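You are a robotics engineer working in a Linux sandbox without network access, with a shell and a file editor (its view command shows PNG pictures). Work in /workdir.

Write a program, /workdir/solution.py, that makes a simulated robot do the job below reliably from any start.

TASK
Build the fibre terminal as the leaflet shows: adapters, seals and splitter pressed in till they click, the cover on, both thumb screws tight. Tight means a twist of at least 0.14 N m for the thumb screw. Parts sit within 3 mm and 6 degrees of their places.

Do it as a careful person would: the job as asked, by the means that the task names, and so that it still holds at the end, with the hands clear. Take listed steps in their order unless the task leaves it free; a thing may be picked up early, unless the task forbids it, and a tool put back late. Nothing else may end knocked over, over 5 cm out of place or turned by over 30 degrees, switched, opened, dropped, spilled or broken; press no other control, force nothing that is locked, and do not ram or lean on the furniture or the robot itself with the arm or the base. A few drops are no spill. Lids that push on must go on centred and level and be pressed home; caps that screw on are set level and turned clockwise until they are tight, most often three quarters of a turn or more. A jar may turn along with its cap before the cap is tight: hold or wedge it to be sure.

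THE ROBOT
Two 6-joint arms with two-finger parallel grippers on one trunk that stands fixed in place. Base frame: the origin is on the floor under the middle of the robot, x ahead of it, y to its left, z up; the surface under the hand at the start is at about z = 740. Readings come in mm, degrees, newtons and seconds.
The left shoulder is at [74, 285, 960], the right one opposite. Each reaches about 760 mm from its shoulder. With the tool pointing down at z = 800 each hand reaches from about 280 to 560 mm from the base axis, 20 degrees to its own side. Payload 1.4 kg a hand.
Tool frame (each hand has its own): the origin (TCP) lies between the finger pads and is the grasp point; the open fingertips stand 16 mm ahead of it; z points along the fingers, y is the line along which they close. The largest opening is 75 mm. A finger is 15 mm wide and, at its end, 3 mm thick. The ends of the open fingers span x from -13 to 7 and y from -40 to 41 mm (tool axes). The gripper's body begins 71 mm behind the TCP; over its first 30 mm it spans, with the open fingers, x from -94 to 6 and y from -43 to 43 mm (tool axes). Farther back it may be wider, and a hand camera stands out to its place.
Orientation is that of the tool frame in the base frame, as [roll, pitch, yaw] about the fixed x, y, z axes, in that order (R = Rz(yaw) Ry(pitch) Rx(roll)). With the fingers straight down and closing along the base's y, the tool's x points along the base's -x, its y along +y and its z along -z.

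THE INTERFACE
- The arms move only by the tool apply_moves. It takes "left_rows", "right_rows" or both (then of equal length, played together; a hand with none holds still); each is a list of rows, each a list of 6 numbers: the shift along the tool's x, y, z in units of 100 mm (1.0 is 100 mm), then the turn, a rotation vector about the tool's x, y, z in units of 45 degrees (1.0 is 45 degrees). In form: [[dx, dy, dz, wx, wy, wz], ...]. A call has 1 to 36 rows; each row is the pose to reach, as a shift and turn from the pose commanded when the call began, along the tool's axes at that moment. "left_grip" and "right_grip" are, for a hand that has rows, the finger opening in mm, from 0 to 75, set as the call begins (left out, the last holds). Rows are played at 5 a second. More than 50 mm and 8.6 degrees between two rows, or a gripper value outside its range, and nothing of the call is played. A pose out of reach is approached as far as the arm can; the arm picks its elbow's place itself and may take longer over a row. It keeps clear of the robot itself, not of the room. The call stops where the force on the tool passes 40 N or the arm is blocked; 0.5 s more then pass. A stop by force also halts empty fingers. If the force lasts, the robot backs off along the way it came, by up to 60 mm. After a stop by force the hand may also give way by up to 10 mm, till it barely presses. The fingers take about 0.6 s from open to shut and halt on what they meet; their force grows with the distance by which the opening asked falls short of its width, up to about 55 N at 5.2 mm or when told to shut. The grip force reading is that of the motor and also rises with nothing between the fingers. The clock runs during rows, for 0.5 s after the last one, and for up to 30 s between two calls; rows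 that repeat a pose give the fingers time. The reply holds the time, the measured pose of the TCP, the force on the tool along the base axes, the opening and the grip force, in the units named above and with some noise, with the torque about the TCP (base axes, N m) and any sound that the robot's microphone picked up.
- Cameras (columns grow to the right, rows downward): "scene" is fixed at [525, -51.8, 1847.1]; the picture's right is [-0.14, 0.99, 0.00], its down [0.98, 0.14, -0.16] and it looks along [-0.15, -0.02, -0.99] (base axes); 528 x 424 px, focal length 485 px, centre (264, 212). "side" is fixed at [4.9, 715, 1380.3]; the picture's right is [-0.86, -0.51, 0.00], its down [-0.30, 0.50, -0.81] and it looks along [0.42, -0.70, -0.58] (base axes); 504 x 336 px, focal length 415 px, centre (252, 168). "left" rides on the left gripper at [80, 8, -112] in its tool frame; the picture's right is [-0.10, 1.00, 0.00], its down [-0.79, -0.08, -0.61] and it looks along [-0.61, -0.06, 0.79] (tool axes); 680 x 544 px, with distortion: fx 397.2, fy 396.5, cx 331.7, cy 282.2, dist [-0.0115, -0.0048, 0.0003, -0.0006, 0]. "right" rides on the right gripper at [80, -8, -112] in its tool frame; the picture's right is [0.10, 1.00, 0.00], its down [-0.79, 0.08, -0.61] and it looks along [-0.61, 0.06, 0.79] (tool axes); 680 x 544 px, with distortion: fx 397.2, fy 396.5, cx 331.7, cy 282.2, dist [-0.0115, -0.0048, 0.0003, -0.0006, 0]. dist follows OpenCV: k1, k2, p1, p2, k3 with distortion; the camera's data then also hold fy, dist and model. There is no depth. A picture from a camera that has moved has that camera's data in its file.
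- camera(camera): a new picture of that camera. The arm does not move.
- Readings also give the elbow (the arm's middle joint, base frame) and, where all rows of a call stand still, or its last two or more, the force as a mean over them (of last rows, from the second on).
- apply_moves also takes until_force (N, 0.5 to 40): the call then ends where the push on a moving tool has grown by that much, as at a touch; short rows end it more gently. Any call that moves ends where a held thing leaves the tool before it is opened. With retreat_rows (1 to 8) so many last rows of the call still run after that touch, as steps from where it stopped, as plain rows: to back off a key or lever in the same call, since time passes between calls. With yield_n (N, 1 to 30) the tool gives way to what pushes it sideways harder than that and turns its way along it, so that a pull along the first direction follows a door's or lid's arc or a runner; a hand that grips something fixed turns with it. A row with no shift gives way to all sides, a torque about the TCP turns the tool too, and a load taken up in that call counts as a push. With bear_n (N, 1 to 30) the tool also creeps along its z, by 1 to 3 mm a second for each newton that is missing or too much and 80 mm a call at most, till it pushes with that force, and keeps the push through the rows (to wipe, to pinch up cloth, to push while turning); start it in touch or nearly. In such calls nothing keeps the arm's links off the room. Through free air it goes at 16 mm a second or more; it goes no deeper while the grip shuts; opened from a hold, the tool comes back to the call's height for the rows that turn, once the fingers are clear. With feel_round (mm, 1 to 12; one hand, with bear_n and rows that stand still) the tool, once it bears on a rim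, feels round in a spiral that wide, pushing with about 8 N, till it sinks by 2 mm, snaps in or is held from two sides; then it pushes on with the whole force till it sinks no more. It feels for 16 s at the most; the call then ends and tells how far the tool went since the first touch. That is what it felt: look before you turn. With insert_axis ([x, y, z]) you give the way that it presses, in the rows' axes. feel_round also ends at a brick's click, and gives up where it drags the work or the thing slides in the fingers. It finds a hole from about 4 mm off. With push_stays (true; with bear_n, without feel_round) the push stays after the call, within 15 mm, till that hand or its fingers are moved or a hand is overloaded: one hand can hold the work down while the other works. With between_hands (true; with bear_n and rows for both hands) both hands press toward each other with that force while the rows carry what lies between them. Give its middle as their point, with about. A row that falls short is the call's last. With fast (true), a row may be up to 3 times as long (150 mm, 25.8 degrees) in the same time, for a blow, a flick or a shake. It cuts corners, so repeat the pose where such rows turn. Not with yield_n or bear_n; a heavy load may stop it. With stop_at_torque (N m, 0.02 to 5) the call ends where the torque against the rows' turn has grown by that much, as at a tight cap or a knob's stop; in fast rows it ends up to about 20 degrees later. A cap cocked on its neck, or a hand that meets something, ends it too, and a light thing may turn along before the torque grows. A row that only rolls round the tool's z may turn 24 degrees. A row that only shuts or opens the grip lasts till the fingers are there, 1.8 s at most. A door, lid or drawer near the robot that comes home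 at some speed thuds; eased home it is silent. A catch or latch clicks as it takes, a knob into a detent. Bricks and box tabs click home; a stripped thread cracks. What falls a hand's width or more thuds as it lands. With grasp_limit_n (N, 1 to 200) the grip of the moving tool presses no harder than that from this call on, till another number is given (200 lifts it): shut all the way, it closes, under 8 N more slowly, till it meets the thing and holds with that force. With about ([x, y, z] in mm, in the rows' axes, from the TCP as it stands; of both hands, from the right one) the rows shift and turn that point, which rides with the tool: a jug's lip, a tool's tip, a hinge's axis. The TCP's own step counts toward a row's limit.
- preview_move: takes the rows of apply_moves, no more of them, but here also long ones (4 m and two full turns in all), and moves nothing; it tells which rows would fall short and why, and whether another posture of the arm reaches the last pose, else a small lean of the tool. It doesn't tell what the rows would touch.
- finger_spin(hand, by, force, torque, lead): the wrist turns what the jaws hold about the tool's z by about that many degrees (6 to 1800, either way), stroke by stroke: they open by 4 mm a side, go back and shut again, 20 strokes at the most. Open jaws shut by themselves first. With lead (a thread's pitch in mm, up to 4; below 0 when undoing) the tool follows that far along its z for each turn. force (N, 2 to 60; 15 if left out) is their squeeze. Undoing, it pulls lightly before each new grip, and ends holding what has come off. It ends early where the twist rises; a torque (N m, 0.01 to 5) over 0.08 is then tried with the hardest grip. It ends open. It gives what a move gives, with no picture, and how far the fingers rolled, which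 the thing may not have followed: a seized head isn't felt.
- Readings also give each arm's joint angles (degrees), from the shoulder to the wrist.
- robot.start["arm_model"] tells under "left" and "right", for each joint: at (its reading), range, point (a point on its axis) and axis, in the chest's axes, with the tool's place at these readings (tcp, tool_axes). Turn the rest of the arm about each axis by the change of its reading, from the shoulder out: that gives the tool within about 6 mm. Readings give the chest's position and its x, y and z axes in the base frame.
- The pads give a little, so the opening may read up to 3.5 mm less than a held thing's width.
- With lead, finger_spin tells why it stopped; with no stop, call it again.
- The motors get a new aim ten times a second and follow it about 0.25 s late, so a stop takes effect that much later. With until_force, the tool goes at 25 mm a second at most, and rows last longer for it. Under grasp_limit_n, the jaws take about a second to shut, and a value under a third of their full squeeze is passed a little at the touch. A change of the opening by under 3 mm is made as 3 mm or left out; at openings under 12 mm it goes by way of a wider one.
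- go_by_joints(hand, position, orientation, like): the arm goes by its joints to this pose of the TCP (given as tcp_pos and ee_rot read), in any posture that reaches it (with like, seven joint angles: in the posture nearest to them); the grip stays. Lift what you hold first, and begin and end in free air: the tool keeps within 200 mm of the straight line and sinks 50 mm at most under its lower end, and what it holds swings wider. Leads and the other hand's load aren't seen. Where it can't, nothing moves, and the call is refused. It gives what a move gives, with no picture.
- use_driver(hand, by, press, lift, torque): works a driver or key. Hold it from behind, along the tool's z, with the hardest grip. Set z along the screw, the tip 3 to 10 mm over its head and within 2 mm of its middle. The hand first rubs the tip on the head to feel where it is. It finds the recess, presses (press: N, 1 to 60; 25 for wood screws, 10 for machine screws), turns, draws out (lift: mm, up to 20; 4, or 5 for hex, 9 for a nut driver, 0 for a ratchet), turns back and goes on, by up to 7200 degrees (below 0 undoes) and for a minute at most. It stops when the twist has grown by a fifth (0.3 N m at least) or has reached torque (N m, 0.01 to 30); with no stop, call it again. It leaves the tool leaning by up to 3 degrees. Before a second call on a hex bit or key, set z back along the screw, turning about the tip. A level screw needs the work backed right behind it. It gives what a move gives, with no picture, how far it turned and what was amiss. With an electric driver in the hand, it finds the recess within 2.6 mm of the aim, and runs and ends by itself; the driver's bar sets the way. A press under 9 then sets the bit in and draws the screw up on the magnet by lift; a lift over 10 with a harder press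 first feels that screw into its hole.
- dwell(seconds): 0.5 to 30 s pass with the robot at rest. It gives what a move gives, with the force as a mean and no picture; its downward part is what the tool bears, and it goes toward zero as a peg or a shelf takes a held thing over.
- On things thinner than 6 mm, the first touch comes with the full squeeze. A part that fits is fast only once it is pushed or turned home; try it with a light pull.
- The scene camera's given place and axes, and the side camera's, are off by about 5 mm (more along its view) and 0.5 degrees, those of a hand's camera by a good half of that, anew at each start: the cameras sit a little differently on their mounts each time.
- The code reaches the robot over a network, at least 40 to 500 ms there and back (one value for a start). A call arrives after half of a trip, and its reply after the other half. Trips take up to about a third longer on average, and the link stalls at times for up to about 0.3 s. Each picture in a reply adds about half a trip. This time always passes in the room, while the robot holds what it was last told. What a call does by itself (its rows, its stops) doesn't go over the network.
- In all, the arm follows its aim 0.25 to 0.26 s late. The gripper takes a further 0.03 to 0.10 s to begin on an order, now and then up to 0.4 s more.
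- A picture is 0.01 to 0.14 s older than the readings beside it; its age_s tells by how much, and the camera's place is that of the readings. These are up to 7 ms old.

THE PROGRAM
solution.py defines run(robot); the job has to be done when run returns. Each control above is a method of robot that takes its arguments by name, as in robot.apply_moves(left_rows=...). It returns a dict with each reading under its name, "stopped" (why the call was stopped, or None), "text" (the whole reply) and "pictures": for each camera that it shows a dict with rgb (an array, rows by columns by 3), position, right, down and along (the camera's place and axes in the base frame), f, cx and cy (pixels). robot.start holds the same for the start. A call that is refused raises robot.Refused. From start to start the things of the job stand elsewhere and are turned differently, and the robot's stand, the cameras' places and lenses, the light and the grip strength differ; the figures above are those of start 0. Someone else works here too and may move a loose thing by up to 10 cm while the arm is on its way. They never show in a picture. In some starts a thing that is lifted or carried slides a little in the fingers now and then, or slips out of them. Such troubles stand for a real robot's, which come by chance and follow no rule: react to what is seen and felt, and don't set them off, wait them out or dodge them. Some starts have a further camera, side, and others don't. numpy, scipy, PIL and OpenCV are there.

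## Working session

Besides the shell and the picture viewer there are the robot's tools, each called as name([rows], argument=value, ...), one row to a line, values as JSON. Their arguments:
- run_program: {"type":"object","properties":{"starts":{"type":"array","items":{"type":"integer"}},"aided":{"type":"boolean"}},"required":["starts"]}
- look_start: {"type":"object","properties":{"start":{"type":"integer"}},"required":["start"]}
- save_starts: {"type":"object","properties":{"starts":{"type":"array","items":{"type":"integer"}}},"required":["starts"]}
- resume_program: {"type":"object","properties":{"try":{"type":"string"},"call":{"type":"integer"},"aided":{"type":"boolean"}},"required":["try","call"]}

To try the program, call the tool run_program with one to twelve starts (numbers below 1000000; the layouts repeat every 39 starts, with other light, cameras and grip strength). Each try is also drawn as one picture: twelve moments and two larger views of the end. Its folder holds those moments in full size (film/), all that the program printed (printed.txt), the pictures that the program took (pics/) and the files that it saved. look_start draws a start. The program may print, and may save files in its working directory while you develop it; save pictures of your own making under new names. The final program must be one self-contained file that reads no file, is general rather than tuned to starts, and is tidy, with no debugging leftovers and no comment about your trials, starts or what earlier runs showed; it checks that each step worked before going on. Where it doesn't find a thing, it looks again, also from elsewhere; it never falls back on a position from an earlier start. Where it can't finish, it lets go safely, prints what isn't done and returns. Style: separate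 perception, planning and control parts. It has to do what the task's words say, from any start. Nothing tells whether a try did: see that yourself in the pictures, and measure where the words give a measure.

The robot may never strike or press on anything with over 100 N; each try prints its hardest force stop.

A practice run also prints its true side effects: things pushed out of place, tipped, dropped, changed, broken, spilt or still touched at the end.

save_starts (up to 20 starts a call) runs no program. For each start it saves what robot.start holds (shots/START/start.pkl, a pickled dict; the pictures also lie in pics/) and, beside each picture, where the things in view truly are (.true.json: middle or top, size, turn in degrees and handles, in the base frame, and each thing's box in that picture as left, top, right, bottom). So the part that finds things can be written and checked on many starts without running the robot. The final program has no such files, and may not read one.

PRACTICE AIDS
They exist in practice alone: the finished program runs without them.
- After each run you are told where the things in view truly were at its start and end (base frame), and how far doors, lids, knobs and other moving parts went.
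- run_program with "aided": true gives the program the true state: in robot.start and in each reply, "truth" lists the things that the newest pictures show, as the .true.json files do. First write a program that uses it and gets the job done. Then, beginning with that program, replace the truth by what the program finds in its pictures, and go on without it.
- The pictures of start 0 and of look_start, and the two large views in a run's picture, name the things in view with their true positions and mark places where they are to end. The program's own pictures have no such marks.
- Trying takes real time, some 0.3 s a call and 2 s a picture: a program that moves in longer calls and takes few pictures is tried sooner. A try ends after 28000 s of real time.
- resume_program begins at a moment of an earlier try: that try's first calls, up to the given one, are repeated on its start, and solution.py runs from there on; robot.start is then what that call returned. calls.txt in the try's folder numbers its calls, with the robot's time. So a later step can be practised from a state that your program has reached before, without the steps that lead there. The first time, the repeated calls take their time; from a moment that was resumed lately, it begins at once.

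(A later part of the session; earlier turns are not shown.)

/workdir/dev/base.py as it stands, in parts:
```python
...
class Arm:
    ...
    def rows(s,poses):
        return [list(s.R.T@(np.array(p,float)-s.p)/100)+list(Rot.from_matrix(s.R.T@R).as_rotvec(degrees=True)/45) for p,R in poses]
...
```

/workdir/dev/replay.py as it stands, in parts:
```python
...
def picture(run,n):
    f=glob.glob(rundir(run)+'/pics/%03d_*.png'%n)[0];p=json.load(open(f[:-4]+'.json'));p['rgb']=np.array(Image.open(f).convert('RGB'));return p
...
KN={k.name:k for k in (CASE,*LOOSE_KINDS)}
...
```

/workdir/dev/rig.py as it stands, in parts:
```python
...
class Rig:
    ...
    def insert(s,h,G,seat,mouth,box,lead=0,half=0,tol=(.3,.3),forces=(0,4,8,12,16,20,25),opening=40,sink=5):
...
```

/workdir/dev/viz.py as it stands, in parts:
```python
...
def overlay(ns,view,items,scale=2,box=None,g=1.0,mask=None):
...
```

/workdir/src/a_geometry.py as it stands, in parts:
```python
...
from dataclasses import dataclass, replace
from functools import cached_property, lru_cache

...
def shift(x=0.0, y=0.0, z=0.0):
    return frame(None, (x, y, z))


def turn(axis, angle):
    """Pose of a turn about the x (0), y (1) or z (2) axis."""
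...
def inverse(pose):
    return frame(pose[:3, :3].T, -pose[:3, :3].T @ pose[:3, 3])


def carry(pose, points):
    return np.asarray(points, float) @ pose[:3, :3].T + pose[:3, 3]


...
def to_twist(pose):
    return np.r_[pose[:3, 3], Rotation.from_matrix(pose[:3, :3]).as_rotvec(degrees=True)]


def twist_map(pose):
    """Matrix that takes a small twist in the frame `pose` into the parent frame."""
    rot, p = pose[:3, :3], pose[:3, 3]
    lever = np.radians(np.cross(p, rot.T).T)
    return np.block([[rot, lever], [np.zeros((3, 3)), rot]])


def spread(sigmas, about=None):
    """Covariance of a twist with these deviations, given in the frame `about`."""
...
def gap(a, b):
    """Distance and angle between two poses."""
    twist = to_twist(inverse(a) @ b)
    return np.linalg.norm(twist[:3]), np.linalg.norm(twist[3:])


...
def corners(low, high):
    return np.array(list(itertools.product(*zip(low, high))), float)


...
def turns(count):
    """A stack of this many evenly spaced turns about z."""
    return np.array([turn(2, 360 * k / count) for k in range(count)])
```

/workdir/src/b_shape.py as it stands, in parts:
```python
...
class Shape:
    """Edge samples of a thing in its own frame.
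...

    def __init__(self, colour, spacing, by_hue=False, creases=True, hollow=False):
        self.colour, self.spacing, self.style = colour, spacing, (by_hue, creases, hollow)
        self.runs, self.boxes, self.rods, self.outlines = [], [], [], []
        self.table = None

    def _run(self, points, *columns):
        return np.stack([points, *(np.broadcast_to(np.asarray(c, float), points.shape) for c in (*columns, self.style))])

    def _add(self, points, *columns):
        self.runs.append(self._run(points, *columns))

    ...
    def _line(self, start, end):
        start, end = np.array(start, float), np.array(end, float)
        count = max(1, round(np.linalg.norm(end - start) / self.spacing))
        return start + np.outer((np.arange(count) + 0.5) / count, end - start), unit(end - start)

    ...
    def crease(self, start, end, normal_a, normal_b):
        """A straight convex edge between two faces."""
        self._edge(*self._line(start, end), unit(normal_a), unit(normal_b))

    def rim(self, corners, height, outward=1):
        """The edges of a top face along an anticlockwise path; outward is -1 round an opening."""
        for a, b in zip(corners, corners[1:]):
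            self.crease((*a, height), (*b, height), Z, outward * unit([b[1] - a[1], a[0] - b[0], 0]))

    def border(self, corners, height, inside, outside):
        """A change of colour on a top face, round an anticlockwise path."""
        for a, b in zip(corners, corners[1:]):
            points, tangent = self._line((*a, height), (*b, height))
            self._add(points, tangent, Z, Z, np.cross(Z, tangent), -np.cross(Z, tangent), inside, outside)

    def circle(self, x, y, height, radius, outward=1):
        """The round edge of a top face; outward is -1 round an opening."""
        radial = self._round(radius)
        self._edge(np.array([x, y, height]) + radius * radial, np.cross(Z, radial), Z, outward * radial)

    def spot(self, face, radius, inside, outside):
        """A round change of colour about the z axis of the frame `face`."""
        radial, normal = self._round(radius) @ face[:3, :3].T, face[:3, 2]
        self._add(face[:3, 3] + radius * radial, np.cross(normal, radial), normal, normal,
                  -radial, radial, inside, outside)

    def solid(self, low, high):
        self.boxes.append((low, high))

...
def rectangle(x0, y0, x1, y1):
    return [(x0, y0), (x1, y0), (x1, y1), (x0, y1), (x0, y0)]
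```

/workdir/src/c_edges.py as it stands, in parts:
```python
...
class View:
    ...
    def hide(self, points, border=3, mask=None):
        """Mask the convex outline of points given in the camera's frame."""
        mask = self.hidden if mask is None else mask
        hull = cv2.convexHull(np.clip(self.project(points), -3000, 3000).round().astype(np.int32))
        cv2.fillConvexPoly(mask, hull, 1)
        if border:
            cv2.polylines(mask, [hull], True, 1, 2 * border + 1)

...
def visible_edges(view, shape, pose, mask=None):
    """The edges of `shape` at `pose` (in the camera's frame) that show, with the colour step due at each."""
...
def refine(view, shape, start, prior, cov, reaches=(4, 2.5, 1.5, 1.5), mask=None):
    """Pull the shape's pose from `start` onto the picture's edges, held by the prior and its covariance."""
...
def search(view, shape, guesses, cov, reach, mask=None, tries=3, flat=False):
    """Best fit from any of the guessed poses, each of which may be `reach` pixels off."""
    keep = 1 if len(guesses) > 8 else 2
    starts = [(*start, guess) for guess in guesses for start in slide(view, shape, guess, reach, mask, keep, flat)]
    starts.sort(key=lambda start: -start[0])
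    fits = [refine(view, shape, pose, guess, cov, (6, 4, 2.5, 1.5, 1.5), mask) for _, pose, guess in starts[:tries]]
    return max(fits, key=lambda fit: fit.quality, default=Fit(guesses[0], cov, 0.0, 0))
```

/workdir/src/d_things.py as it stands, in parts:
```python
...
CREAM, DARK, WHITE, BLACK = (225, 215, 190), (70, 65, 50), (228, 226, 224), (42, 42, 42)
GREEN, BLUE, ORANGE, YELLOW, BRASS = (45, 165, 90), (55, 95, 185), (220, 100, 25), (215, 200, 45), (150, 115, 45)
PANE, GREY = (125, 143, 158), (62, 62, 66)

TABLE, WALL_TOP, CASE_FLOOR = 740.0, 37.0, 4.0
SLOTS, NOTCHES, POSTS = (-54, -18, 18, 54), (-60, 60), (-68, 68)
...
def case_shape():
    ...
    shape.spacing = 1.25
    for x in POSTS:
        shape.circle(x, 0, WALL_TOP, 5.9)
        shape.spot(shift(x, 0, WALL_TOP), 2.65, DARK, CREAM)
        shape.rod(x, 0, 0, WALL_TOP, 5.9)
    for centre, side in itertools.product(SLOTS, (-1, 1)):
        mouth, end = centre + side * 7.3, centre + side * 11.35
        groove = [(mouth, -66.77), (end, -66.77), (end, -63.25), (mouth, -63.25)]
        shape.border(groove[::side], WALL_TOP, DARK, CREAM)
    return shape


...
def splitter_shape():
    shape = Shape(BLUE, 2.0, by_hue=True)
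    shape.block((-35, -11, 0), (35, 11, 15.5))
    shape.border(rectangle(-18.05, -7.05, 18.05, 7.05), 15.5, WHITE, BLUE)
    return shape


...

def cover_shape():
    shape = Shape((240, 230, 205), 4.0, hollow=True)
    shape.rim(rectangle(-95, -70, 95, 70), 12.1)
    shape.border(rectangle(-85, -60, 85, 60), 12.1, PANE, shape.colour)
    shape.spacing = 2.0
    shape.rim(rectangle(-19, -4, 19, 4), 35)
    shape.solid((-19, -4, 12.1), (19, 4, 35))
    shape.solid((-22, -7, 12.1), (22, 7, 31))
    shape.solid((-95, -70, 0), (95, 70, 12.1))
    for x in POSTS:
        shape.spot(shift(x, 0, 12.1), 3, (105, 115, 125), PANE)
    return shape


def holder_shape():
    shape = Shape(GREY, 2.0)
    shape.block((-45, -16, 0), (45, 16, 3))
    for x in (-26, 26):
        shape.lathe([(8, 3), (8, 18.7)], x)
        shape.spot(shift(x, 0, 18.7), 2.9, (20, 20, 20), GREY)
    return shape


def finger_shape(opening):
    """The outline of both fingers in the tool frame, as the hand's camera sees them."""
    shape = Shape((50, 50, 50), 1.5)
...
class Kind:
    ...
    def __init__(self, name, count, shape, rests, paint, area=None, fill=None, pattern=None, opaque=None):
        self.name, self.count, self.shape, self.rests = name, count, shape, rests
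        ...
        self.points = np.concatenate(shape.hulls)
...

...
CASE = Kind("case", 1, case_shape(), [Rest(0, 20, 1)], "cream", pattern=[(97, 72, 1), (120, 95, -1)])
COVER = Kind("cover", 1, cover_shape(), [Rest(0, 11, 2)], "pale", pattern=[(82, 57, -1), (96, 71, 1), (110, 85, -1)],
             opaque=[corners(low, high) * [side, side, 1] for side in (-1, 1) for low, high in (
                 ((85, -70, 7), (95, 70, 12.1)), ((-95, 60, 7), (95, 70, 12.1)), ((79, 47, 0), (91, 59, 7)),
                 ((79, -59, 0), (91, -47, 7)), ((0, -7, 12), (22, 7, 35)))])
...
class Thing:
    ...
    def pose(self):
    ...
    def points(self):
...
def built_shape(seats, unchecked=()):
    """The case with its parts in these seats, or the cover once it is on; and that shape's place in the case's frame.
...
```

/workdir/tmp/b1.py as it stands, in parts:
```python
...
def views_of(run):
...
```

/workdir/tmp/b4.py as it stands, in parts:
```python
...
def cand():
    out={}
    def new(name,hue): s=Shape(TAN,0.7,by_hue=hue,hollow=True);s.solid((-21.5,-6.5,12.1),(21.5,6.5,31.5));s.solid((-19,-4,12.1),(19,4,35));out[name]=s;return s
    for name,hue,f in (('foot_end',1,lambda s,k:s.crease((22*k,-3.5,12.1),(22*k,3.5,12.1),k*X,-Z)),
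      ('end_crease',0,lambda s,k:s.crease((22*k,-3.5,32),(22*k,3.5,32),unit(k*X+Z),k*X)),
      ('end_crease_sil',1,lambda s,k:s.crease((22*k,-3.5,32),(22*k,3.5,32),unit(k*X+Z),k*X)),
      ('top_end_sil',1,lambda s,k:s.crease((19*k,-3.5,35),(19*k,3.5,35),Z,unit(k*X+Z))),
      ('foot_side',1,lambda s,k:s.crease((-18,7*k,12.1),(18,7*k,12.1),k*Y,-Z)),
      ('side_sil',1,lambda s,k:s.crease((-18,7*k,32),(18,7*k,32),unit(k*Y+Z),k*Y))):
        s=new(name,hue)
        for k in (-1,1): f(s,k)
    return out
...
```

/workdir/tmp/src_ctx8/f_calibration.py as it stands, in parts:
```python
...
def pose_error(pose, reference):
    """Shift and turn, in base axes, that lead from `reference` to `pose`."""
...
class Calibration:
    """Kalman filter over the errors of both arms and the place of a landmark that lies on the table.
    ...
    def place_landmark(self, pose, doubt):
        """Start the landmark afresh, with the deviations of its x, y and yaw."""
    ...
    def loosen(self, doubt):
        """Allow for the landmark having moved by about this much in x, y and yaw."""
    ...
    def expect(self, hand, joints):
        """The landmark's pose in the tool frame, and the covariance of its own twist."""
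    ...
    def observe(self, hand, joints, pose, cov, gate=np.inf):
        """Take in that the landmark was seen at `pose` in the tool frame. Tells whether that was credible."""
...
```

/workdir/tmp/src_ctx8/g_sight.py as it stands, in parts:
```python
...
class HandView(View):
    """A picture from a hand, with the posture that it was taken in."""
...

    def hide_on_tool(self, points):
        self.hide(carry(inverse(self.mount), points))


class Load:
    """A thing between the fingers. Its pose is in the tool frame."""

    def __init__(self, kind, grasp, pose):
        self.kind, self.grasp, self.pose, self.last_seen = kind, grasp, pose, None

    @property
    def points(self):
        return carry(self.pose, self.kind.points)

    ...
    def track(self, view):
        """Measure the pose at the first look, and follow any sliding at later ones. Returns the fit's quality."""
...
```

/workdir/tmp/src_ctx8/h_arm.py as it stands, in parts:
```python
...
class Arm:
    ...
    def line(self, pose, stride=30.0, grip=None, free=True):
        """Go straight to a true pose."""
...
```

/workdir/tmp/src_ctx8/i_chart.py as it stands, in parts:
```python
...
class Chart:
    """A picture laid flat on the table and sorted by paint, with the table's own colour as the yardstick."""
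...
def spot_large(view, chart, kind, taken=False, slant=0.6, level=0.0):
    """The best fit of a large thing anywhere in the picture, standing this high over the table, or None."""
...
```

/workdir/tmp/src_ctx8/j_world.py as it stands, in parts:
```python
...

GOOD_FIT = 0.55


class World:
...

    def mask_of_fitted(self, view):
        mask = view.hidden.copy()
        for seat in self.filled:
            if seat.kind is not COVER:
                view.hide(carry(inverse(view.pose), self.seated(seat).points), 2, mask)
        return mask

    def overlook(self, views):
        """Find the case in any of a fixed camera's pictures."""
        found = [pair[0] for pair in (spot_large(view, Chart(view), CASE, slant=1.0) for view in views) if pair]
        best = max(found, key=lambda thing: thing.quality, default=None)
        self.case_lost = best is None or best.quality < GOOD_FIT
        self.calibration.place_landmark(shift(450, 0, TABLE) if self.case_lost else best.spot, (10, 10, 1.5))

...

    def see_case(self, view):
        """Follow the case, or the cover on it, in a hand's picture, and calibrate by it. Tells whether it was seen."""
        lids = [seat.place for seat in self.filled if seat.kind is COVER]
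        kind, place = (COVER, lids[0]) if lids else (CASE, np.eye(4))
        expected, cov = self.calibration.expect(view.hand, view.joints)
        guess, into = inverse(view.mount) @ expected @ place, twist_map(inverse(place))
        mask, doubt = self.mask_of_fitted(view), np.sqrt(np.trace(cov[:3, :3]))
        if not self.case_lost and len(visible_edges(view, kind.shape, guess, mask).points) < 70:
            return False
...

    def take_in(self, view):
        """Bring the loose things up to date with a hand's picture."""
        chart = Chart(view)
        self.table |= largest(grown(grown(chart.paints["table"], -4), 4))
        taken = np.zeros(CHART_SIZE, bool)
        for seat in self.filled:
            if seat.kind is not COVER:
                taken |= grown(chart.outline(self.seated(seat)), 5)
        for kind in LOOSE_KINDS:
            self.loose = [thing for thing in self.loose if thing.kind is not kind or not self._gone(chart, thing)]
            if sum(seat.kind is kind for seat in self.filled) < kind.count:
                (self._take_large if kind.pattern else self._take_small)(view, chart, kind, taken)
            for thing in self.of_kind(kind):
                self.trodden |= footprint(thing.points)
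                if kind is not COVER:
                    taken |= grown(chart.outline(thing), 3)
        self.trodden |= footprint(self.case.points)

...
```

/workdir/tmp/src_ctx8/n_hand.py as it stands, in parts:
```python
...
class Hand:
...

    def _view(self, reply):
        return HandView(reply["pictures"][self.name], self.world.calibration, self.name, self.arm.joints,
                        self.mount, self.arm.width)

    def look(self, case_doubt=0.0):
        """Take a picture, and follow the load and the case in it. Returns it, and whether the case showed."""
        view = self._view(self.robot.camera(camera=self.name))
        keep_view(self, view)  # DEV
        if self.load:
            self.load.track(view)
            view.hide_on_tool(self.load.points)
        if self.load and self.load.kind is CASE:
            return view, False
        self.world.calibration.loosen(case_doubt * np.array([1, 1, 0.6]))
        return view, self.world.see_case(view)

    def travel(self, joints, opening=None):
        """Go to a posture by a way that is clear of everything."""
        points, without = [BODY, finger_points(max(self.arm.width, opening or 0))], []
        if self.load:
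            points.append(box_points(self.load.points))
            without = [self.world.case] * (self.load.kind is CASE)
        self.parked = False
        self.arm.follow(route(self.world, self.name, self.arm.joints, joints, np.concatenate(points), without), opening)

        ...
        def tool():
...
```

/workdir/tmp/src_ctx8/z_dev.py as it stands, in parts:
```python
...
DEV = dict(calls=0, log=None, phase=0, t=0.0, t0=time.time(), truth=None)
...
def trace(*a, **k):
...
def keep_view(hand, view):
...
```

```bash
cd /workdir && python - <<'E'
p='src/b_shape.py';s=open(p).read()
old=s[s.index("    def border("):s.index("    def circle(")]
new='''    def border(self, face, corners, inside, outside):
        """A change of colour along an anticlockwise path in the x-y plane of the frame `face`."""
        for a, b in zip(corners, corners[1:]):
            (points, tangent), normal = self._line(*carry(face, [(*a, 0), (*b, 0)])), face[:3, 2]
            inward = np.cross(normal, tangent)
            self._add(points, tangent, normal, normal, inward, -inward, inside, outside)

'''
s=s.replace(old,new)
s=s.replace('''    def __init__(self, colour, spacing, by_hue=False, creases=True, hollow=False):
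        self.colour, self.spacing, self.style = colour, spacing, (by_hue, creases, hollow)
''','''    def __init__(self, colour, spacing, by_hue=False, creases=True, hollow=False):
        self.colour, self.spacing = colour, spacing
        self.by_hue, self.creases, self.hollow = by_hue, creases, hollow
''').replace('''        return np.stack([points, *(np.broadcast_to(np.asarray(c, float), points.shape) for c in (*columns, self.style))])
''','''        columns = (*columns, (self.by_hue, self.creases, self.hollow))
        return np.stack([points, *(np.broadcast_to(np.asarray(c, float), points.shape) for c in columns)])
''')
open(p,'w').write(s)
p='src/d_things.py';s=open(p).read()
s=s.replace("shape.border(groove[::side], WALL_TOP, DARK, CREAM)","shape.border(shift(z=WALL_TOP), groove[::side], DARK, CREAM)")
s=s.replace("shape.border(rectangle(-18.05, -7.05, 18.05, 7.05), 15.5, WHITE, BLUE)","shape.border(shift(z=15.5), rectangle(-18.05, -7.05, 18.05, 7.05), WHITE, BLUE)")
old=s[s.index("def cover_shape"):s.index("def holder_shape")]
new='''def cover_shape():
    shape = Shape((240, 230, 205), 4.0, hollow=True)
    shape.rim(rectangle(-95, -70, 95, 70), 12.1)
    shape.border(shift(z=12.1), rectangle(-85, -60, 85, 60), PANE, shape.colour)
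    shape.solid((-95, -70, 0), (95, 70, 12.1))
    shape.solid((-19, -4, 12.1), (19, 4, 35))
    shape.solid((-21.6, -7, 12.1), (21.6, 7, 31.5))
    shape.spacing = 2.0
    for x in POSTS:
        shape.spot(shift(x, 0, 12.1), 3, (105, 115, 125), PANE)
    shape.colour, shape.by_hue = TAN, True
    for side in (-1, 1):
        shape.crease((-18, side * 7, 12.1), (18, side * 7, 12.1), side * Y, -Z)
        shape.crease((-18, side * 7, 32), (18, side * 7, 32), side * Y + Z, side * Y)
    shape.spacing = 0.6
    for side in (-1, 1):
        shape.crease((side * 21.55, -3.5, 12.2), (side * 21.55, 3.5, 12.2), side * X, -Z)
        shape.crease((side * 22, -3.5, 32.1), (side * 22, 3.5, 32.1), side * X + Z, side * X)
    shape.by_hue = False
    for half in turns(2):
        shape.border(half @ shift(22.1, 0, 31.7) @ turn(1, 90), [(0, 3.5), (0, -3.5)], np.multiply(TAN, 0.75), TAN)
    return shape


'''
s=s.replace(old,new).replace("PANE, GREY = (125, 143, 158), (62, 62, 66)","PANE, GREY, TAN = (125, 143, 158), (62, 62, 66), (200, 187, 160)")
open(p,'w').write(s)
E
cat > tmp/b5.py <<'E'
import sys; sys.path.insert(0,'/workdir/dev');sys.path.insert(0,'/workdir/tmp')
from b1 import *
kind=sys.argv[1]
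for run in sys.argv[2:]:
    load=None;prev=-9;out=[]
    for n,v,fl in views_of(run):
        d=v.d
        if not d['load'] or d['load'][0]!=kind: load=None;continue
        v0=HandView(d['picture'],Calibration(),d['hand'],d['joints'],d['mount'],d['width']);v0.pose=d['pose'];v0.tag=''
        if load is None: load=Load(KN[kind],type('G',(),{'held':d['load'][1]}),d['load'][1]);first=d['load'][1];out.append('\n ')
        q=load.track(v0)
        out.append('%d q%.2f %s'%(n,q,np.round(pose_error(load.pose,first)[[0,2,4]],1)))
    print(run,' | '.join(out))
E
python tmp/b5.py cover 033_start1 033_start9 033_start12 033_start18 033_start25 | sed -E 's/ +/ /g' | cut -c1-420;  python tmp/b3.py 1 033_start12:529 033_start12:533 033_start25:706 033_start1:488
```

```text
033_start1 
 | 493 q0.85 [-0.3 0.3 -0.5] | 495 q0.82 [-0.3 0.3 -0.5] | 499 q0.74 [-0.3 0.3 -0.5] | 503 q0.84 [-0.3 0.3 -0.5] | 
 | 520 q0.81 [ 0.1 -0.6 0.2] | 522 q0.71 [1. 1.8 0.3] | 524 q0.83 [1. 1.8 0.3] | 528 q0.84 [1. 1.8 0.3] | 
 | 544 q0.75 [-0. -0.3 0. ] | 
 | 558 q0.81 [ 0.3 0.4 -0.1] | 560 q0.69 [ 0.3 0.4 -0.1] | 562 q0.81 [ 0.3 0.4 -0.1] | 566 q0.81 [-0.4 3.8 -1.3] | 
 | 583 q0.81 [-0.1 0.1 -0.2] | 585 q0.80 [-0.1 0.1 -0.2] | 589 q0.84 [-1.7 6.7 -2.9] | 
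 | 605 q0.82 [ 0.2 0. -0.2] | 607 q0.80 [ 0.2 0. -0.2] | 611 q0.83 [ 0.2 0. -0.2] | 
 | 627 q0.82 [-0.2 -0.1 -0.2] | 629 q0.79 [-0.2 -0.1 -0.2] | 633 q0.83 [-0.2 -0.1 -0.2] | 
 | 650 q0.84 [-0.3 0.3 -0.2] | 652 q0.81 [ 0.6 3.3 -0.8]
033_start9 
 | 610 q0.81 [0.4 0.1 0.3] | 612 q0.79 [0.4 0.1 0.3] | 
 | 631 q0.84 [-0.2 -0.2 -0.1] | 633 q0.79 [-0.2 -0.2 -0.1] | 635 q0.75 [-0.2 -0.2 -0.1] | 637 q0.79 [-0.2 -0.2 -0.1] | 641 q0.85 [-0.2 -0.2 -0.1]
033_start12 
 | 533 q0.75 [-0. 0.1 -0.1] | 535 q0.78 [0.1 0.1 0. ] | 537 q0.77 [0.1 0.1 0. ] | 539 q0.81 [0.1 0.1 0. ] | 543 q0.83 [0.1 0.1 0. ] | 550 q0.83 [0.1 0.1 0. ] | 558 q0.83 [0.1 0.1 0. ] | 574 q0.80 [0.1 0.1 0. ] | 584 q0.83 [0.1 0.1 0. ] | 589 q0.83 [0.1 0.1 0. ] | 596 q0.81 [0.1 0.1 0. ] | 604 q0.80 [0.1 0.1 0. ] | 614 q0.82 [0.1 0.1 0. ] | 620 q0.81 [0.1 0.1 0. ] | 626 q0.82 [0.1 0.1 0. ]
033_start18 
 | 561 q0.81 [-0.4 -0.1 0.3] | 563 q0.73 [ 0.8 6.5 -0.3] | 565 q0.83 [ 0.8 6.5 -0.3] | 569 q0.82 [ 0.8 6.5 -0.3] | 
 | 584 q0.78 [-0.5 0.3 0. ] | 586 q0.73 [-0.5 0.3 0. ] | 588 q0.81 [-0.5 0.3 0. ] | 592 q0.79 [-0.5 0.3 0. ] | 
 | 609 q0.80 [-0.7 0.2 -0. ] | 611 q0.70 [-0.7 0.2 -0. ] | 613 q0.81 [-0.7 0.2 -0. ] | 617 q0.80 [-0.7 0.2 -0. ] | 
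 | 636 q0.81 [-0.3 0. -0.1] | 638 q0.71 [ 0.3 2.6 -0.3] | 640 q0.83 [ 0.3 2.6 -0.3] | 644 q0.81 [ 0.3 2.6 -0.3] | 
 | 660 q0.81 [-0.9 0.8 -0.1] | 662 q0.72 [-0.9 0.8 -0.1] | 664 q0.82 [-0.9 0.8 -0.1] | 668 q0.81 [-0.9 0.8 -0.1] | 
 | 687 q0.81 [-0.2 0.2 -0.1] | 689 q0.75 [-0.2 0.2 -0.1] | 691 q0.82 [-0.2 0.2 -0.1] | 695 q0.82 [-0.2 0.2 -0.1] | 
 | 710 q0.81 [ 0.3 0.6 -0.2] | 712 q0.77 [ 0.3 0.6 -0.2] | 714 q0.83 [ 0.3 0.6 -0.2] | 718 q0.81 [ 0.3 0.6 -0.2] | 
 | 735 q0.80 [ 0.3 0.4 -0.1] | 737 q0.71 [ 0.3 0.4 -0.1] | 739 q0.82 [ 0.3 0.4 -0.1] | 743 q0.82 [ 1.6 7.4 -1. ]
033_start25 
 | 706 q0.66 [-0.1 0.4 0.1] | 708 q0.63 [-0.1 0.4 0.1] | 
 | 729 q0.81 [-0.9 0.1 -0.3] | 731 q0.80 [-0.9 0.1 -0.3] | 735 q0.83 [-0.9 0.1 -0.3] | 
 | 754 q0.80 [ 0.7 -0.2 0.1] | 756 q0.79 [ 0.7 -0.2 0.1] | 760 q0.80 [ 0.7 -0.2 0.1] | 
 | 779 q0.79 [ 0. -0.1 0.1] | 781 q0.80 [ 0. -0.1 0.1] | 785 q0.79 [ 0. -0.1 0.1] | 
 | 801 q0.80 [0.2 0.1 0. ] | 803 q0.79 [0.2 0.1 0. ] | 807 q0.81 [0.2 0.1 0. ] | 
 | 824 q0.80 [ 0.1 -0.2 0. ] | 826 q0.79 [ 0.1 -0.2 0. ] | 830 q0.81 [ 0.1 -0.2 0. ] | 
 | 849 q0.80 [1. 0.4 0. ] | 851 q0.79 [1. 0.4 0. ] | 855 q0.79 [1. 0.4 0. ] | 
 | 874 q0.79 [ 1.1 -0.4 0.1] | 876 q0.79 [ 1.1 -0.4 0.1] | 880 q0.81 [ 1.1 -0.4 0.1] | 
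 | 898 q0.81 [-0.3 -0.5 -0. ] | 900 q0.80 [-0.3 -0.5 -0. ] | 904 q0.81 [-0.3 -0.5 -0. ]
```

View /workdir/tmp/a.png

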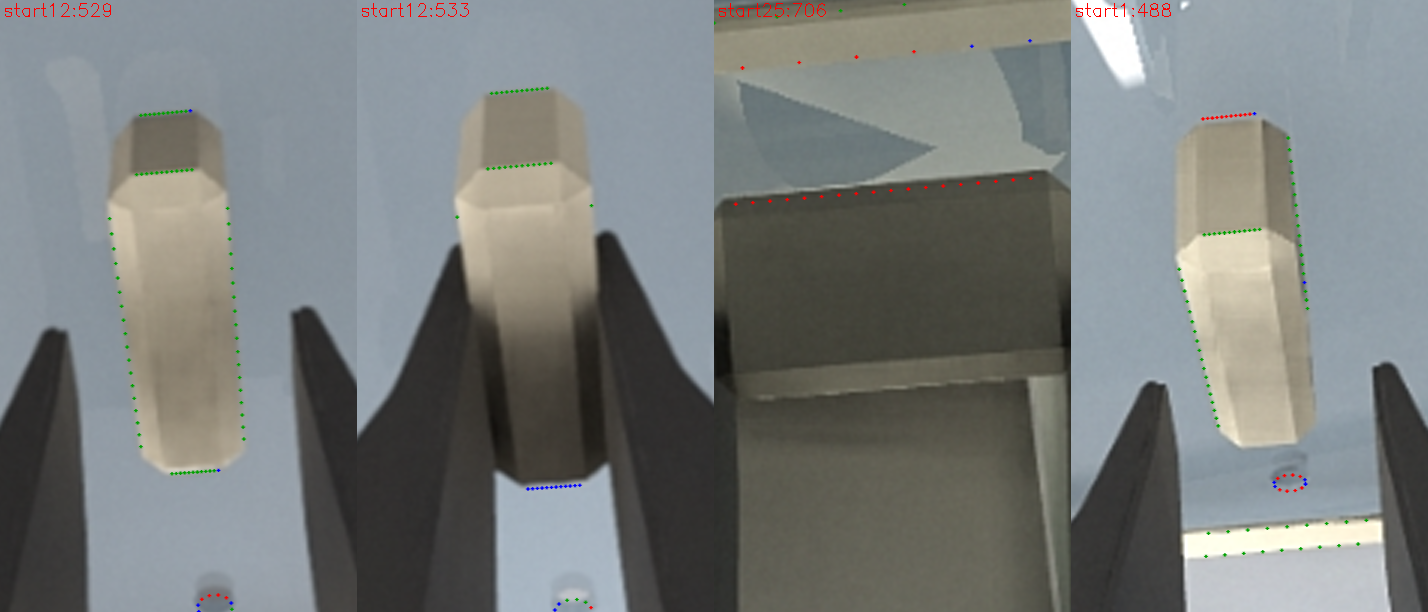

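```bash
cd /workdir && sed -i 's/shape.crease((side \* 21.55, -3.5, 12.2), (side \* 21.55, 3.5, 12.2), side \* X, -Z)/shape.crease((side * 22, -3.5, 13), (side * 22, 3.5, 13), side * X, -Z)/' src/d_things.py && sed -i "s/s.crease((22\*k,-3.5,12.1),(22\*k,3.5,12.1),k\*X,-Z)/s.crease((22*k,-3.5,13),(22*k,3.5,13),k*X,-Z)/" tmp/b4.py && python tmp/b4.py | head -1
cat > tmp/b6.py <<'E'
import sys; sys.path.insert(0,'/workdir/dev');sys.path.insert(0,'/workdir/tmp')
from b1 import *
rng=np.random.default_rng(0);rows=[]
for run in sys.argv[2:]:
    for n,v,fl in views_of(run):
        d=v.d
        if n<40 or n%2: continue
        shape,place=built_shape(fl);g=inverse(v.pose)@d['case']@place
        cnt=len(visible_edges(v,shape,g).points)
        if cnt<70: continue
        cov=spread((9,9,2,.6,.6,4))
        f=search(v,shape,[g@turn(2,y) for y in (-2.5,0,2.5)],cov,30,None,3,True)
        f=refine(v,shape,f.pose,f.pose,spread((6,6,6,2,2,2)),(1.5,1.5))
        a=rng.uniform(0,6.3);g2=f.pose@shift(18*np.cos(a),18*np.sin(a))
        f2=search(v,shape,[g2@turn(2,y) for y in (-2.5,0,2.5)],cov,20,None,3,True)
        f2=refine(v,shape,f2.pose,f2.pose,spread((6,6,6,2,2,2)),(1.5,1.5))
        rows.append((run,n,d['load'] and d['load'][0],len(fl),f.quality,f.count,gap(g,f.pose)[0],np.sqrt(np.diag(f.cov))[:3].max(),f2.quality,f2.count,gap(f.pose,f2.pose)[0]))
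pickle.dump(rows,open(sys.argv[1],'wb'))
E
(python tmp/b6.py tmp/r1.pkl 033_start1 033_start9 033_start5 & python tmp/b6.py tmp/r2.pkl 033_start12 033_start18 033_start25; wait)
python - <<'E'
import pickle,numpy as np
R=pickle.load(open('/workdir/tmp/r1.pkl','rb'))+pickle.load(open('/workdir/tmp/r2.pkl','rb'))
for name,sel in (('cover held',lambda r:r[2]=='cover'),('cover on',lambda r:r[3]>=11),('n<200',lambda r:r[2]!='cover' and r[3]<11 and r[5]<200),('n>=200',lambda r:r[2]!='cover' and r[3]<11 and r[5]>=200)):
    S=[r for r in R if sel(r)]
    print(name,len(S),'true q',np.percentile([r[4] for r in S],[0,5,25,50,75]).round(2),'false q',np.percentile([r[8] for r in S if r[10]>2.5],[25,50,75,95,100]).round(2))
for r in R:
    if r[2]!='cover' and (r[4]<.62 or r[6]>5): print(r[0][4:],*[round(x,2) if isinstance(x,float) else x for x in r[1:8]])
print('false high');
for r in R:
    if r[10]>2.5 and r[8]>.55: print(r[0][4:],*[round(x,2) if isinstance(x,float) else x for x in r[1:]])
E
```

```text
cover held 48 true q [0.44 0.45 0.55 0.62 0.8 ] false q [0.25 0.32 0.49 0.56 0.57]
cover on 31 true q [0.75 0.8  0.88 0.93 0.95] false q [0.42 0.57 0.66 0.83 0.88]
n<200 26 true q [0.14 0.63 0.79 0.86 0.94] false q [0.38 0.45 0.52 0.73 0.93]
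n>=200 201 true q [0.09 0.39 0.75 0.79 0.82] false q [0.28 0.36 0.42 0.5  0.59]
start1 200 adapter 3 0.59 617 0.9 0.56
start1 216 adapter 3 0.59 645 0.62 0.51
start1 508 None 10 0.58 364 12.23 1.26
start9 54 adapter 0 0.6 93 1.53 3.07
start9 320 None 4 0.92 86 5.75 1.59
start9 652 None 10 0.41 1438 1.58 0.35
start5 150 None 0 0.15 440 30.9 4.66
start5 154 None 0 0.14 28 20.72 4.91
start5 156 None 0 0.12 703 25.04 2.66
start5 158 None 0 0.09 231 16.95 4.04
start5 166 None 0 0.15 373 35.95 3.87
start5 172 None 0 0.25 466 40.9 4.75
start5 174 None 0 0.16 254 21.01 3.89
start5 178 None 0 0.11 465 20.25 3.56
start5 184 None 0 0.11 594 16.63 2.51
start5 200 None 0 0.39 783 16.09 0.98
start5 206 None 0 0.82 426 11.02 0.6
start5 214 None 0 0.76 597 11.87 0.38
start5 216 None 0 0.34 490 4.31 0.36
start12 636 None 10 0.41 1496 1.05 0.32
start12 638 None 11 0.95 71 5.86 3.14
start12 648 screw 11 0.96 72 6.45 3.1
start12 666 screw 11 0.75 120 5.41 3.66
start18 474 deck 9 0.11 664 5.51 1.34
start18 484 None 9 0.7 486 9.2 0.44
start25 310 seal 4 0.94 96 5.14 1.31
false high
start1 650 cover 10 0.81 459 1.37 1.08 0.57 471 6.73
start9 216 None 2 0.9 102 0.42 1.31 0.58 63 22.82
start9 324 None 4 0.81 497 1.48 0.74 0.59 328 36.38
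start9 726 None 11 0.88 262 0.69 0.24 0.57 236 10.36
start9 758 screw 12 0.97 191 0.99 0.26 0.61 194 11.74
start9 762 screw 12 0.93 220 0.83 0.16 0.57 231 11.42
start9 786 None 13 0.96 188 1.6 0.15 0.7 173 11.53
start9 812 None 13 0.95 185 0.42 0.16 0.71 167 11.59
start9 880 None 13 0.96 177 1.06 0.19 0.64 201 11.07
start9 888 None 13 0.96 178 0.37 0.18 0.71 161 11.42
start9 900 None 13 0.97 186 2.02 0.2 0.66 199 14.74
start9 934 None 13 0.94 169 0.41 0.14 0.62 195 14.64
start9 998 None 13 0.94 167 0.35 0.14 0.74 155 8.75
start9 1018 None 13 0.92 166 0.61 0.14 0.65 179 11.53
start12 248 None 4 0.97 69 3.16 3.07 0.93 54 15.08
start12 638 None 11 0.95 71 5.86 3.14 0.88 65 14.19
start12 648 screw 11 0.96 72 6.45 3.1 0.87 67 17.55
start12 668 screw 11 0.94 338 1.12 0.17 0.63 318 20.12
start12 800 None 13 0.86 171 0.47 0.11 0.66 158 10.7
start18 584 cover 10 0.82 484 4.02 0.7 0.57 436 12.17
start18 592 cover 10 0.82 470 3.7 0.72 0.56 420 12.16
start25 206 None 2 0.94 122 0.99 0.46 0.69 135 13.95Traceback (most recent call last):
  File "/workdir/tmp/b4.py", line 3, in <module>
    base=Shape((240,230,205),4.0,hollow=True);base.rim(rectangle(-95,-70,95,70),12.1);base.border(rectangle(-85,-60,85,60),12.1,PANE,base.colour)
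                                                                                      ~~~~~~~~~~~^^^^^^^^^^^^^^^^^^^^^^^^^^^^^^^^^^^^^^^^^^^^^^^^
  File "/workdir/src/b_shape.py", line 54, in border
    for a, b in zip(corners, corners[1:]):
                             ~~~~~~~^^^^
TypeError: 'float' object is not subscriptable
```

```bash
cd /workdir && sed -i 's/base.border(rectangle(-85,-60,85,60),12.1,PANE/base.border(shift(z=12.1),rectangle(-85,-60,85,60),PANE/' tmp/b4.py && python tmp/b4.py | head -1
cat > tmp/b7.py <<'E'
import sys; sys.path.insert(0,'/workdir/dev');sys.path.insert(0,'/workdir/tmp')
from b1 import *
rng=np.random.default_rng(0);R={};ims=[]
for run in ('033_start1','033_start9','033_start12','033_start18','033_start25'):
    k=0
    for n,v,fl in views_of(run):
        d=v.d
        if not d['load'] or d['load'][0]!='cover': continue
        P=d['pose']@inverse(d['mount'])@d['load'][1];rel=inverse(d['case'])@P
        if np.abs(rel[:2,3]).max()>30: continue
        k+=1
        if k>3: break
        shape,place=built_shape(fl);g=inverse(v.pose)@d['case']@place;cov=spread((9,9,2,.6,.6,4))
        pane=np.zeros_like(v.hidden);v.hide(carry(inverse(v.mount)@d['load'][1],corners((-85,-60,12),(85,60,12))),0,pane);pane=(pane>0)&(v.hidden==0)
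        s0=v.smooth.copy();line=[]
        for gain,blur in ((1,0.6),(3,0.6),(3,1.0),(5,1.0)):
            v.smooth=s0.copy();b=cv2.GaussianBlur(v.rgb,(0,0),blur);m=np.median(b[pane],0);v.smooth[pane]=np.clip(m+gain*(b[pane]-m),0,400)
            f=search(v,shape,[g@turn(2,y) for y in (-2.5,0,2.5)],cov,30,None,3,True);f=refine(v,shape,f.pose,f.pose,spread((6,6,6,2,2,2)),(1.5,1.5))
            qs=[]
            for a in (0,1.6,3.1,4.7):
                g2=f.pose@shift(20*np.cos(a),20*np.sin(a));f2=search(v,shape,[g2],cov,20,None,2,True);f2=refine(v,shape,f2.pose,f2.pose,spread((6,6,6,2,2,2)),(1.5,1.5))
                if gap(f.pose,f2.pose)[0]>3: qs.append(f2.quality)
            line.append('%.2f/%.2f'%(f.quality,max(qs,default=0)))
            if gain==3 and blur==1 and k==1: v.rgb,keep=v.smooth,v.rgb;ims.append(cv2.resize(overlay(vars(offline),v,[(shape,f.pose)],1,None,1)[:420],None,fx=.75,fy=.75,interpolation=cv2.INTER_AREA));v.rgb=keep
        print(run,n,'h%.0f'%rel[2,3],*line,flush=True)
ims.append(ims[0]*0)
cv2.imwrite('/workdir/tmp/a.png',np.vstack([np.hstack(ims[k:k+3]) for k in range(0,6,3)]))
E
python tmp/b7.py
```

```text
foot_end 28 median px 0.42 d(out),dz [-0.49 -0.76] res 0.17 strength 0.67
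033_start1 495 h70 0.61/0.34 0.74/0.40 0.70/0.31 0.72/0.34
033_start1 524 h70 0.50/0.27 0.66/0.36 0.62/0.27 0.64/0.31
033_start1 562 h66 0.46/0.28 0.61/0.36 0.57/0.29 0.59/0.32
033_start9 641 h44 0.53/0.25 0.69/0.34 0.65/0.30 0.68/0.32
033_start12 543 h42 0.45/0.26 0.63/0.35 0.60/0.28 0.64/0.31
033_start12 550 h43 0.47/0.26 0.64/0.35 0.61/0.31 0.64/0.35
033_start12 558 h41 0.44/0.24 0.63/0.33 0.59/0.28 0.62/0.31
033_start18 565 h67 0.54/0.29 0.67/0.37 0.64/0.33 0.65/0.35
033_start18 588 h75 0.55/0.30 0.66/0.39 0.62/0.32 0.64/0.35
033_start18 613 h76 0.55/0.33 0.68/0.39 0.65/0.32 0.66/0.35
033_start25 731 h72 0.62/0.30 0.72/0.40 0.70/0.33 0.71/0.36
033_start25 756 h72 0.61/0.33 0.70/0.40 0.69/0.32 0.70/0.33
033_start25 781 h74 0.61/0.33 0.71/0.41 0.69/0.34 0.70/0.36
```

```bash
cd /workdir && sed -i 's/shape.crease((side \* 22, -3.5, 13), (side \* 22, 3.5, 13), side \* X, -Z)/shape.crease((side * 21.8, -3.5, 12.5), (side * 21.8, 3.5, 12.5), side * X, -Z)/' src/d_things.py && python - <<'E'
p='src/j_world.py';s=open(p).read()
s=s.replace("GOOD_FIT = 0.55\n","GOOD_FIT, SURE_FIT = 0.55, 0.72\n")
a=s.index("    def mask_of_fitted(");b=s.index("    def overlook(")
s=s[:a]+s[b:]
a=s.index("    def see_case(");b=s.index("    def take_in(")
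s=s[:a]+'''    def see_case(self, view, unchecked=()):
        """Follow the case, or the cover on it, in a hand's picture, and calibrate by it. Tells whether it was seen."""
        shape, place = built_shape(tuple(self.filled), unchecked)
        expected, cov = self.calibration.expect(view.hand, view.joints)
        guess, into = inverse(view.mount) @ expected @ place, twist_map(inverse(place))
        doubt = np.sqrt(np.trace(cov[:3, :3]))
        if not self.case_lost and len(visible_edges(view, shape, guess).points) < 70:
            return False
        yaws = (-8, -4, 0, 4, 8) if doubt > 8 else (-2.5, 0, 2.5) if doubt > 2.5 else (0,)
        wide = 4 * into @ cov @ into.T + spread((1, 1, 1, 0.3, 0.3, 0.3))
        fit = search(view, shape, [guess @ turn(2, yaw) for yaw in yaws], wide, min(8 + 5 * doubt, 70), flat=True)
        if fit.quality < SURE_FIT:
            other = self._find_case(view, shape, place, guess, doubt)
            fit = other if other and other.count >= 150 and other.quality > fit.quality + 0.05 else fit
        fit = refine(view, shape, fit.pose, fit.pose, spread((6, 6, 6, 2, 2, 2)), (2.5, 1.5, 1.5))
        trace("case", view.tag, quality=fit.quality, n=fit.count, doubt=doubt, off=to_twist(inverse(guess) @ fit.pose))  # DEV
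        if fit.quality < GOOD_FIT or fit.count < 60:
            return False
        sight = (view.hand, view.joints, view.mount @ fit.pose @ inverse(place),
                 twist_map(place) @ fit.cov @ twist_map(place).T)
        if not self.calibration.observe(*sight, gate=7):
            if fit.count < 150:
                return False
            trace("case re-placed")  # DEV
            self.calibration.place_landmark(view.pose @ fit.pose @ inverse(place), (30, 30, 10))
            if not self.calibration.observe(*sight, gate=12):
                return False
        view.pose = self.calibration.tool(view.hand, view.joints) @ view.mount
        self.case_lost = False
        return True

    def _find_case(self, view, shape, place, guess, doubt):
        """The best fit anywhere in the picture. A cover, which looks alike both ways, is taken not to have turned round."""
        kind = COVER if any(seat.kind is COVER for seat in self.filled) else CASE
        found = spot_large(view, Chart(view), kind, slant=np.clip(doubt / 4, 0.6, 4), level=place[2, 3])
        twins = [pose for pose in found[1].pose @ turns(2) if kind is CASE or pose[:3, 0] @ guess[:3, 0] > 0] if found else []
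        return search(view, shape, twins, spread((3, 3, 2, 1, 1, 2)), 8, flat=True) if twins else None

'''+s[b:]
open(p,'w').write(s)

p='src/g_sight.py';s=open(p).read()
s=s.replace('''    def hide_on_tool(self, points):
        self.hide(carry(inverse(self.mount), points))
''','''    def hide_on_tool(self, points):
        self.hide(carry(inverse(self.mount), points))

    def look_past(self, load):
        """Mask what a held thing hides, and bring back the contrast of what shows through it."""
        for piece in load.kind.opaque:
            self.hide_on_tool(carry(load.pose, piece))
        behind = np.zeros_like(self.hidden)
        self.hide(carry(inverse(self.mount), load.points), 0, behind)
        veiled = behind > self.hidden
        if veiled.any():
            self.smooth[veiled] = np.maximum(3 * self.smooth[veiled] - 2 * np.median(self.smooth[veiled], 0), 0)
''')
open(p,'w').write(s)

p='src/n_hand.py';s=open(p).read()
old=s[s.index("    def _view(self, reply):"):s.index("    def travel(")]
new='''    def _view(self, reply):
        return HandView(reply["pictures"][self.name], self.world.calibration, self.name, self.arm.joints,
                        self.mount, self.arm.width)

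    def look(self, case_doubt=0.0, unchecked=()):
        """Take a picture, and follow the load and the case in it. Returns it, and whether the case showed."""
        view, load, case_seen = self._view(self.robot.camera(camera=self.name)), self.load, False
        keep_view(self, view)  # DEV
        if load:
            load.track(view)
            view.look_past(load)
        if not (load and load.kind is CASE):
            self.world.calibration.loosen(case_doubt * np.array([1, 1, 0.6]))
            case_seen = self.world.see_case(view, unchecked)
        if load:
            view.hide_on_tool(load.points)
        return view, case_seen

'''
s=s.replace(old,new)
open(p,'w').write(s)
E
sed -i 's/from functools import cached_property$/from functools import cached_property, lru_cache/' src/a_geometry.py
grep -n "mask" src/c_edges.py src/i_chart.py src/j_world.py src/g_sight.py | grep -v "i_chart" | cut -c1-150
for r in 1 9 12 18 25; do awk '/HOP seal/ {on=($0 !~ /goal=None/)} /HOP (ada|cap|spo|spl|deck|cov|scr)/ {on=0} on && /(HOP| tap |pressed)/' runs/033_start$r/log.txt | sed -E 's/ +/ /g; s/\[ /[/g; s/ \]/]/g; s/cost=.*tilt/tilt/; s/askew.*goal/goal/' | cut -c1-120; done
```

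```text
src/c_edges.py:7:    """One picture with its lens, and a mask of what the hand hides in it."""
src/c_edges.py:31:    def hide(self, points, border=3, mask=None):
src/c_edges.py:33:        mask = self.hidden if mask is None else mask
src/c_edges.py:35:        cv2.fillConvexPoly(mask, hull, 1)
src/c_edges.py:37:            cv2.polylines(mask, [hull], True, 1, 2 * border + 1)
src/c_edges.py:39:    def shows(self, pixels, mask=None, border=4):
src/c_edges.py:40:        mask = self.hidden if mask is None else mask
src/c_edges.py:41:        rows, cols = mask.shape
src/c_edges.py:44:        return inside & (mask[at[..., 1], at[..., 0]] == 0)
src/c_edges.py:74:def visible_edges(view, shape, pose, mask=None):
src/c_edges.py:95:    keep &= (in_camera[:, 2] > 30) & view.shows(view.project(in_camera), mask)
src/c_edges.py:140:def refine(view, shape, start, prior, cov, reaches=(4, 2.5, 1.5, 1.5), mask=None):
src/c_edges.py:144:        edges = visible_edges(view, shape, pose, mask)
src/c_edges.py:163:def slide(view, shape, pose, reach, mask=None, keep=1, flat=False):
src/c_edges.py:168:    edges = visible_edges(view, shape, pose, mask)
src/c_edges.py:192:def search(view, shape, guesses, cov, reach, mask=None, tries=3, flat=False):
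src/c_edges.py:195:    starts = [(*start, guess) for guess in guesses for start in slide(view, shape, guess, reach, mask, keep, flat)]
src/c_edges.py:197:    fits = [refine(view, shape, pose, guess, cov, (6, 4, 2.5, 1.5, 1.5), mask) for _, pose, guess in starts[:tries]]
231 HOP seal right tilt=0.0 goal=1 to=[509.77 -118.5]
248 tap nudge=[2.2 0.] miss=[-0.15 0.16] before=[2.51 -1.13 3.63] after=[2.42 0.78 -2.86]
258 pressed offset=[0.55 0.24 0.07] clicked=True entered=True
281 HOP seal left tilt=24.0 goal=0 to=[507.77 0.49]
303 tap nudge=[2.2 0.] miss=[-0.01 0.16] before=[2.62 1.23 3.41] after=[2.31 1.22 0.59]
309 tap nudge=[2.2 0.88] miss=[-0.44 -0.15] before=[2.47 2.26 5.09] after=[2.38 -1.16 -1.93]
314 tap nudge=[2.2 -0.88] miss=[0.22 0.12] before=[3.06 0.62 4.57] after=[2.07 -1.18 -1.65]
329 tap nudge=[4.2 0.44] miss=[0.29 -0.1] before=[4.9 1.22 2.87] after=[4.15 0.3 -0.6]
334 tap nudge=[0.2 -0.44] miss=[0.01 0.16] before=[1. 1.42 5.67] after=[-0.1 -0.38 -0.99]
339 tap nudge=[4.2 -0.44] miss=[0.49 -0.1] before=[5.76 1.74 7.71] after=[4.52 -1.06 -4.52]
347 pressed offset=[2.25 -1.59 -0.42] clicked=True entered=True
320 HOP seal right tilt=0.0 goal=0 to=[416.31 -387.93]
341 tap nudge=[2.2 0.] miss=[0.69 -0.07] before=[6.12 0.85 6.71] after=[3.21 -0.44 -1.25]
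347 tap nudge=[2.2 0.88] miss=[-0.03 -0.06] before=[5.46 1.82 6.86] after=[3.62 1.23 -1.97]
353 tap nudge=[2.2 -0.88] miss=[-0.15 -0.23] before=[5.78 -0. 7.8] after=[3.57 -1.46 -1.52]
358 tap nudge=[4.2 0.44] miss=[-0.65 -0.09] before=[7.33 1.5 7.94] after=[5.34 0.84 -2.74]
366 pressed offset=[4.94 1.16 16.27] clicked=False entered=False
374 tap nudge=[0.2 -0.44] miss=[0.51 0.06] before=[4.06 0.65 6.95] after=[0.25 -0.82 -2.03]
381 tap nudge=[4.2 -0.44] miss=[-0.25 0.04] before=[6.63 0.4 5.52] after=[4.99 -0.32 -2.42]
393 pressed offset=[0.33 -0.16 -0.14] clicked=True entered=True
435 HOP seal right tilt=-12.0 goal=0 to=[311.27 -326.02]
456 tap nudge=[2.2 0.] miss=[0.13 -0.1] before=[4.98 1.01 3.75] after=[0.54 -1.01 -4.58]
465 pressed offset=[-0.73 -0.13 0.82] clicked=True entered=True
248 HOP seal left tilt=0.0 goal=0 to=[496.52 93.38]
267 tap nudge=[2.2 0.] miss=[-0.21 0.16] before=[2.55 1.98 5.08] after=[2. -0.2 -1.55]
279 tap nudge=[2.2 0.88] miss=[-0.16 0.21] before=[2.51 2.6 4.21] after=[1.76 0.04 -2.59]
288 pressed offset=[1.17 -0.3 -0.7] clicked=True entered=True
329 HOP seal right tilt=12.0 goal=0 to=[485.45 -24.74]
346 tap nudge=[2.2 0.] miss=[-0.01 -0.17] before=[3.08 -1.58 4.5] after=[2.18 0.14 -3.25]
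355 pressed offset=[-0.7 0.48 -0.27] clicked=True entered=True
228 HOP seal right tilt=0.0 goal=1 to=[493.59 -97.17]
251 tap nudge=[2.2 0.] miss=[0.16 0.27] before=[3.39 -2.18 6.99] after=[2.42 0.35 -1.05]
256 tap nudge=[2.2 0.88] miss=[0.36 0.03] before=[3.79 -2.03 8.43] after=[2.85 0.22 -1.59]
267 tap nudge=[2.2 -0.88] miss=[-0.02 -0.21] before=[2.94 -2.9 5.11] after=[1.95 0.51 -4.52]
275 pressed offset=[-0.34 0.44 -0.52] clicked=True entered=True
298 HOP seal left tilt=12.0 goal=0 to=[493.9 23.2]
320 tap nudge=[2.2 0.] miss=[-0.01 0.13] before=[2.77 1.28 3.78] after=[2.95 -0.64 -3.34]
330 pressed offset=[0.13 1.34 -0.14] clicked=True entered=True
334 HOP seal right tilt=0.0 goal=0 to=[548.4 -261.32]
360 tap nudge=[2.2 0.] miss=[0.09 -0.1] before=[2.34 -2.44 6.42] after=[1.54 -0.3 -0.46]
369 tap nudge=[2.2 0.88] miss=[-0.03 -0.25] before=[2.23 -2.03 7.34] after=[2.13 0.94 -0.38]
375 tap nudge=[2.2 -0.88] miss=[0.21 0.09] before=[2.47 -3.39 7.18] after=[2.34 0.65 -1.88]
388 tap nudge=[4.2 0.44] miss=[-0.06 -0.16] before=[4.2 -1.99 6.24] after=[4.1 1.03 -0.21]
397 tap nudge=[0.2 -0.44] miss=[-0. -0.26] before=[0.21 -1.48 2.07] after=[0.19 -0.74 -0.26]
408 tap nudge=[4.2 -0.44] miss=[0.46 -0.04] before=[4.72 -3.08 7.18] after=[4.78 1.96 -3.47]
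416 pressed offset=[2.35 -1.46 16.53] clicked=False entered=False
424 tap nudge=[0.2 0.44] miss=[-0.16 -0.2] before=[0.08 -2.9 8.77] after=[0.03 -0.13 -2.53]
434 pressed offset=[0.12 -0.32 0.12] clicked=True entered=True
459 HOP seal right tilt=0.0 goal=0 to=[548.83 -381.65]
483 tap nudge=[2.2 0.] miss=[0.16 0.01] before=[2.5 0.98 2.67] after=[1.9 -0.25 -4.76]
491 pressed offset=[1.39 2.02 -0.23] clicked=True entered=True
```

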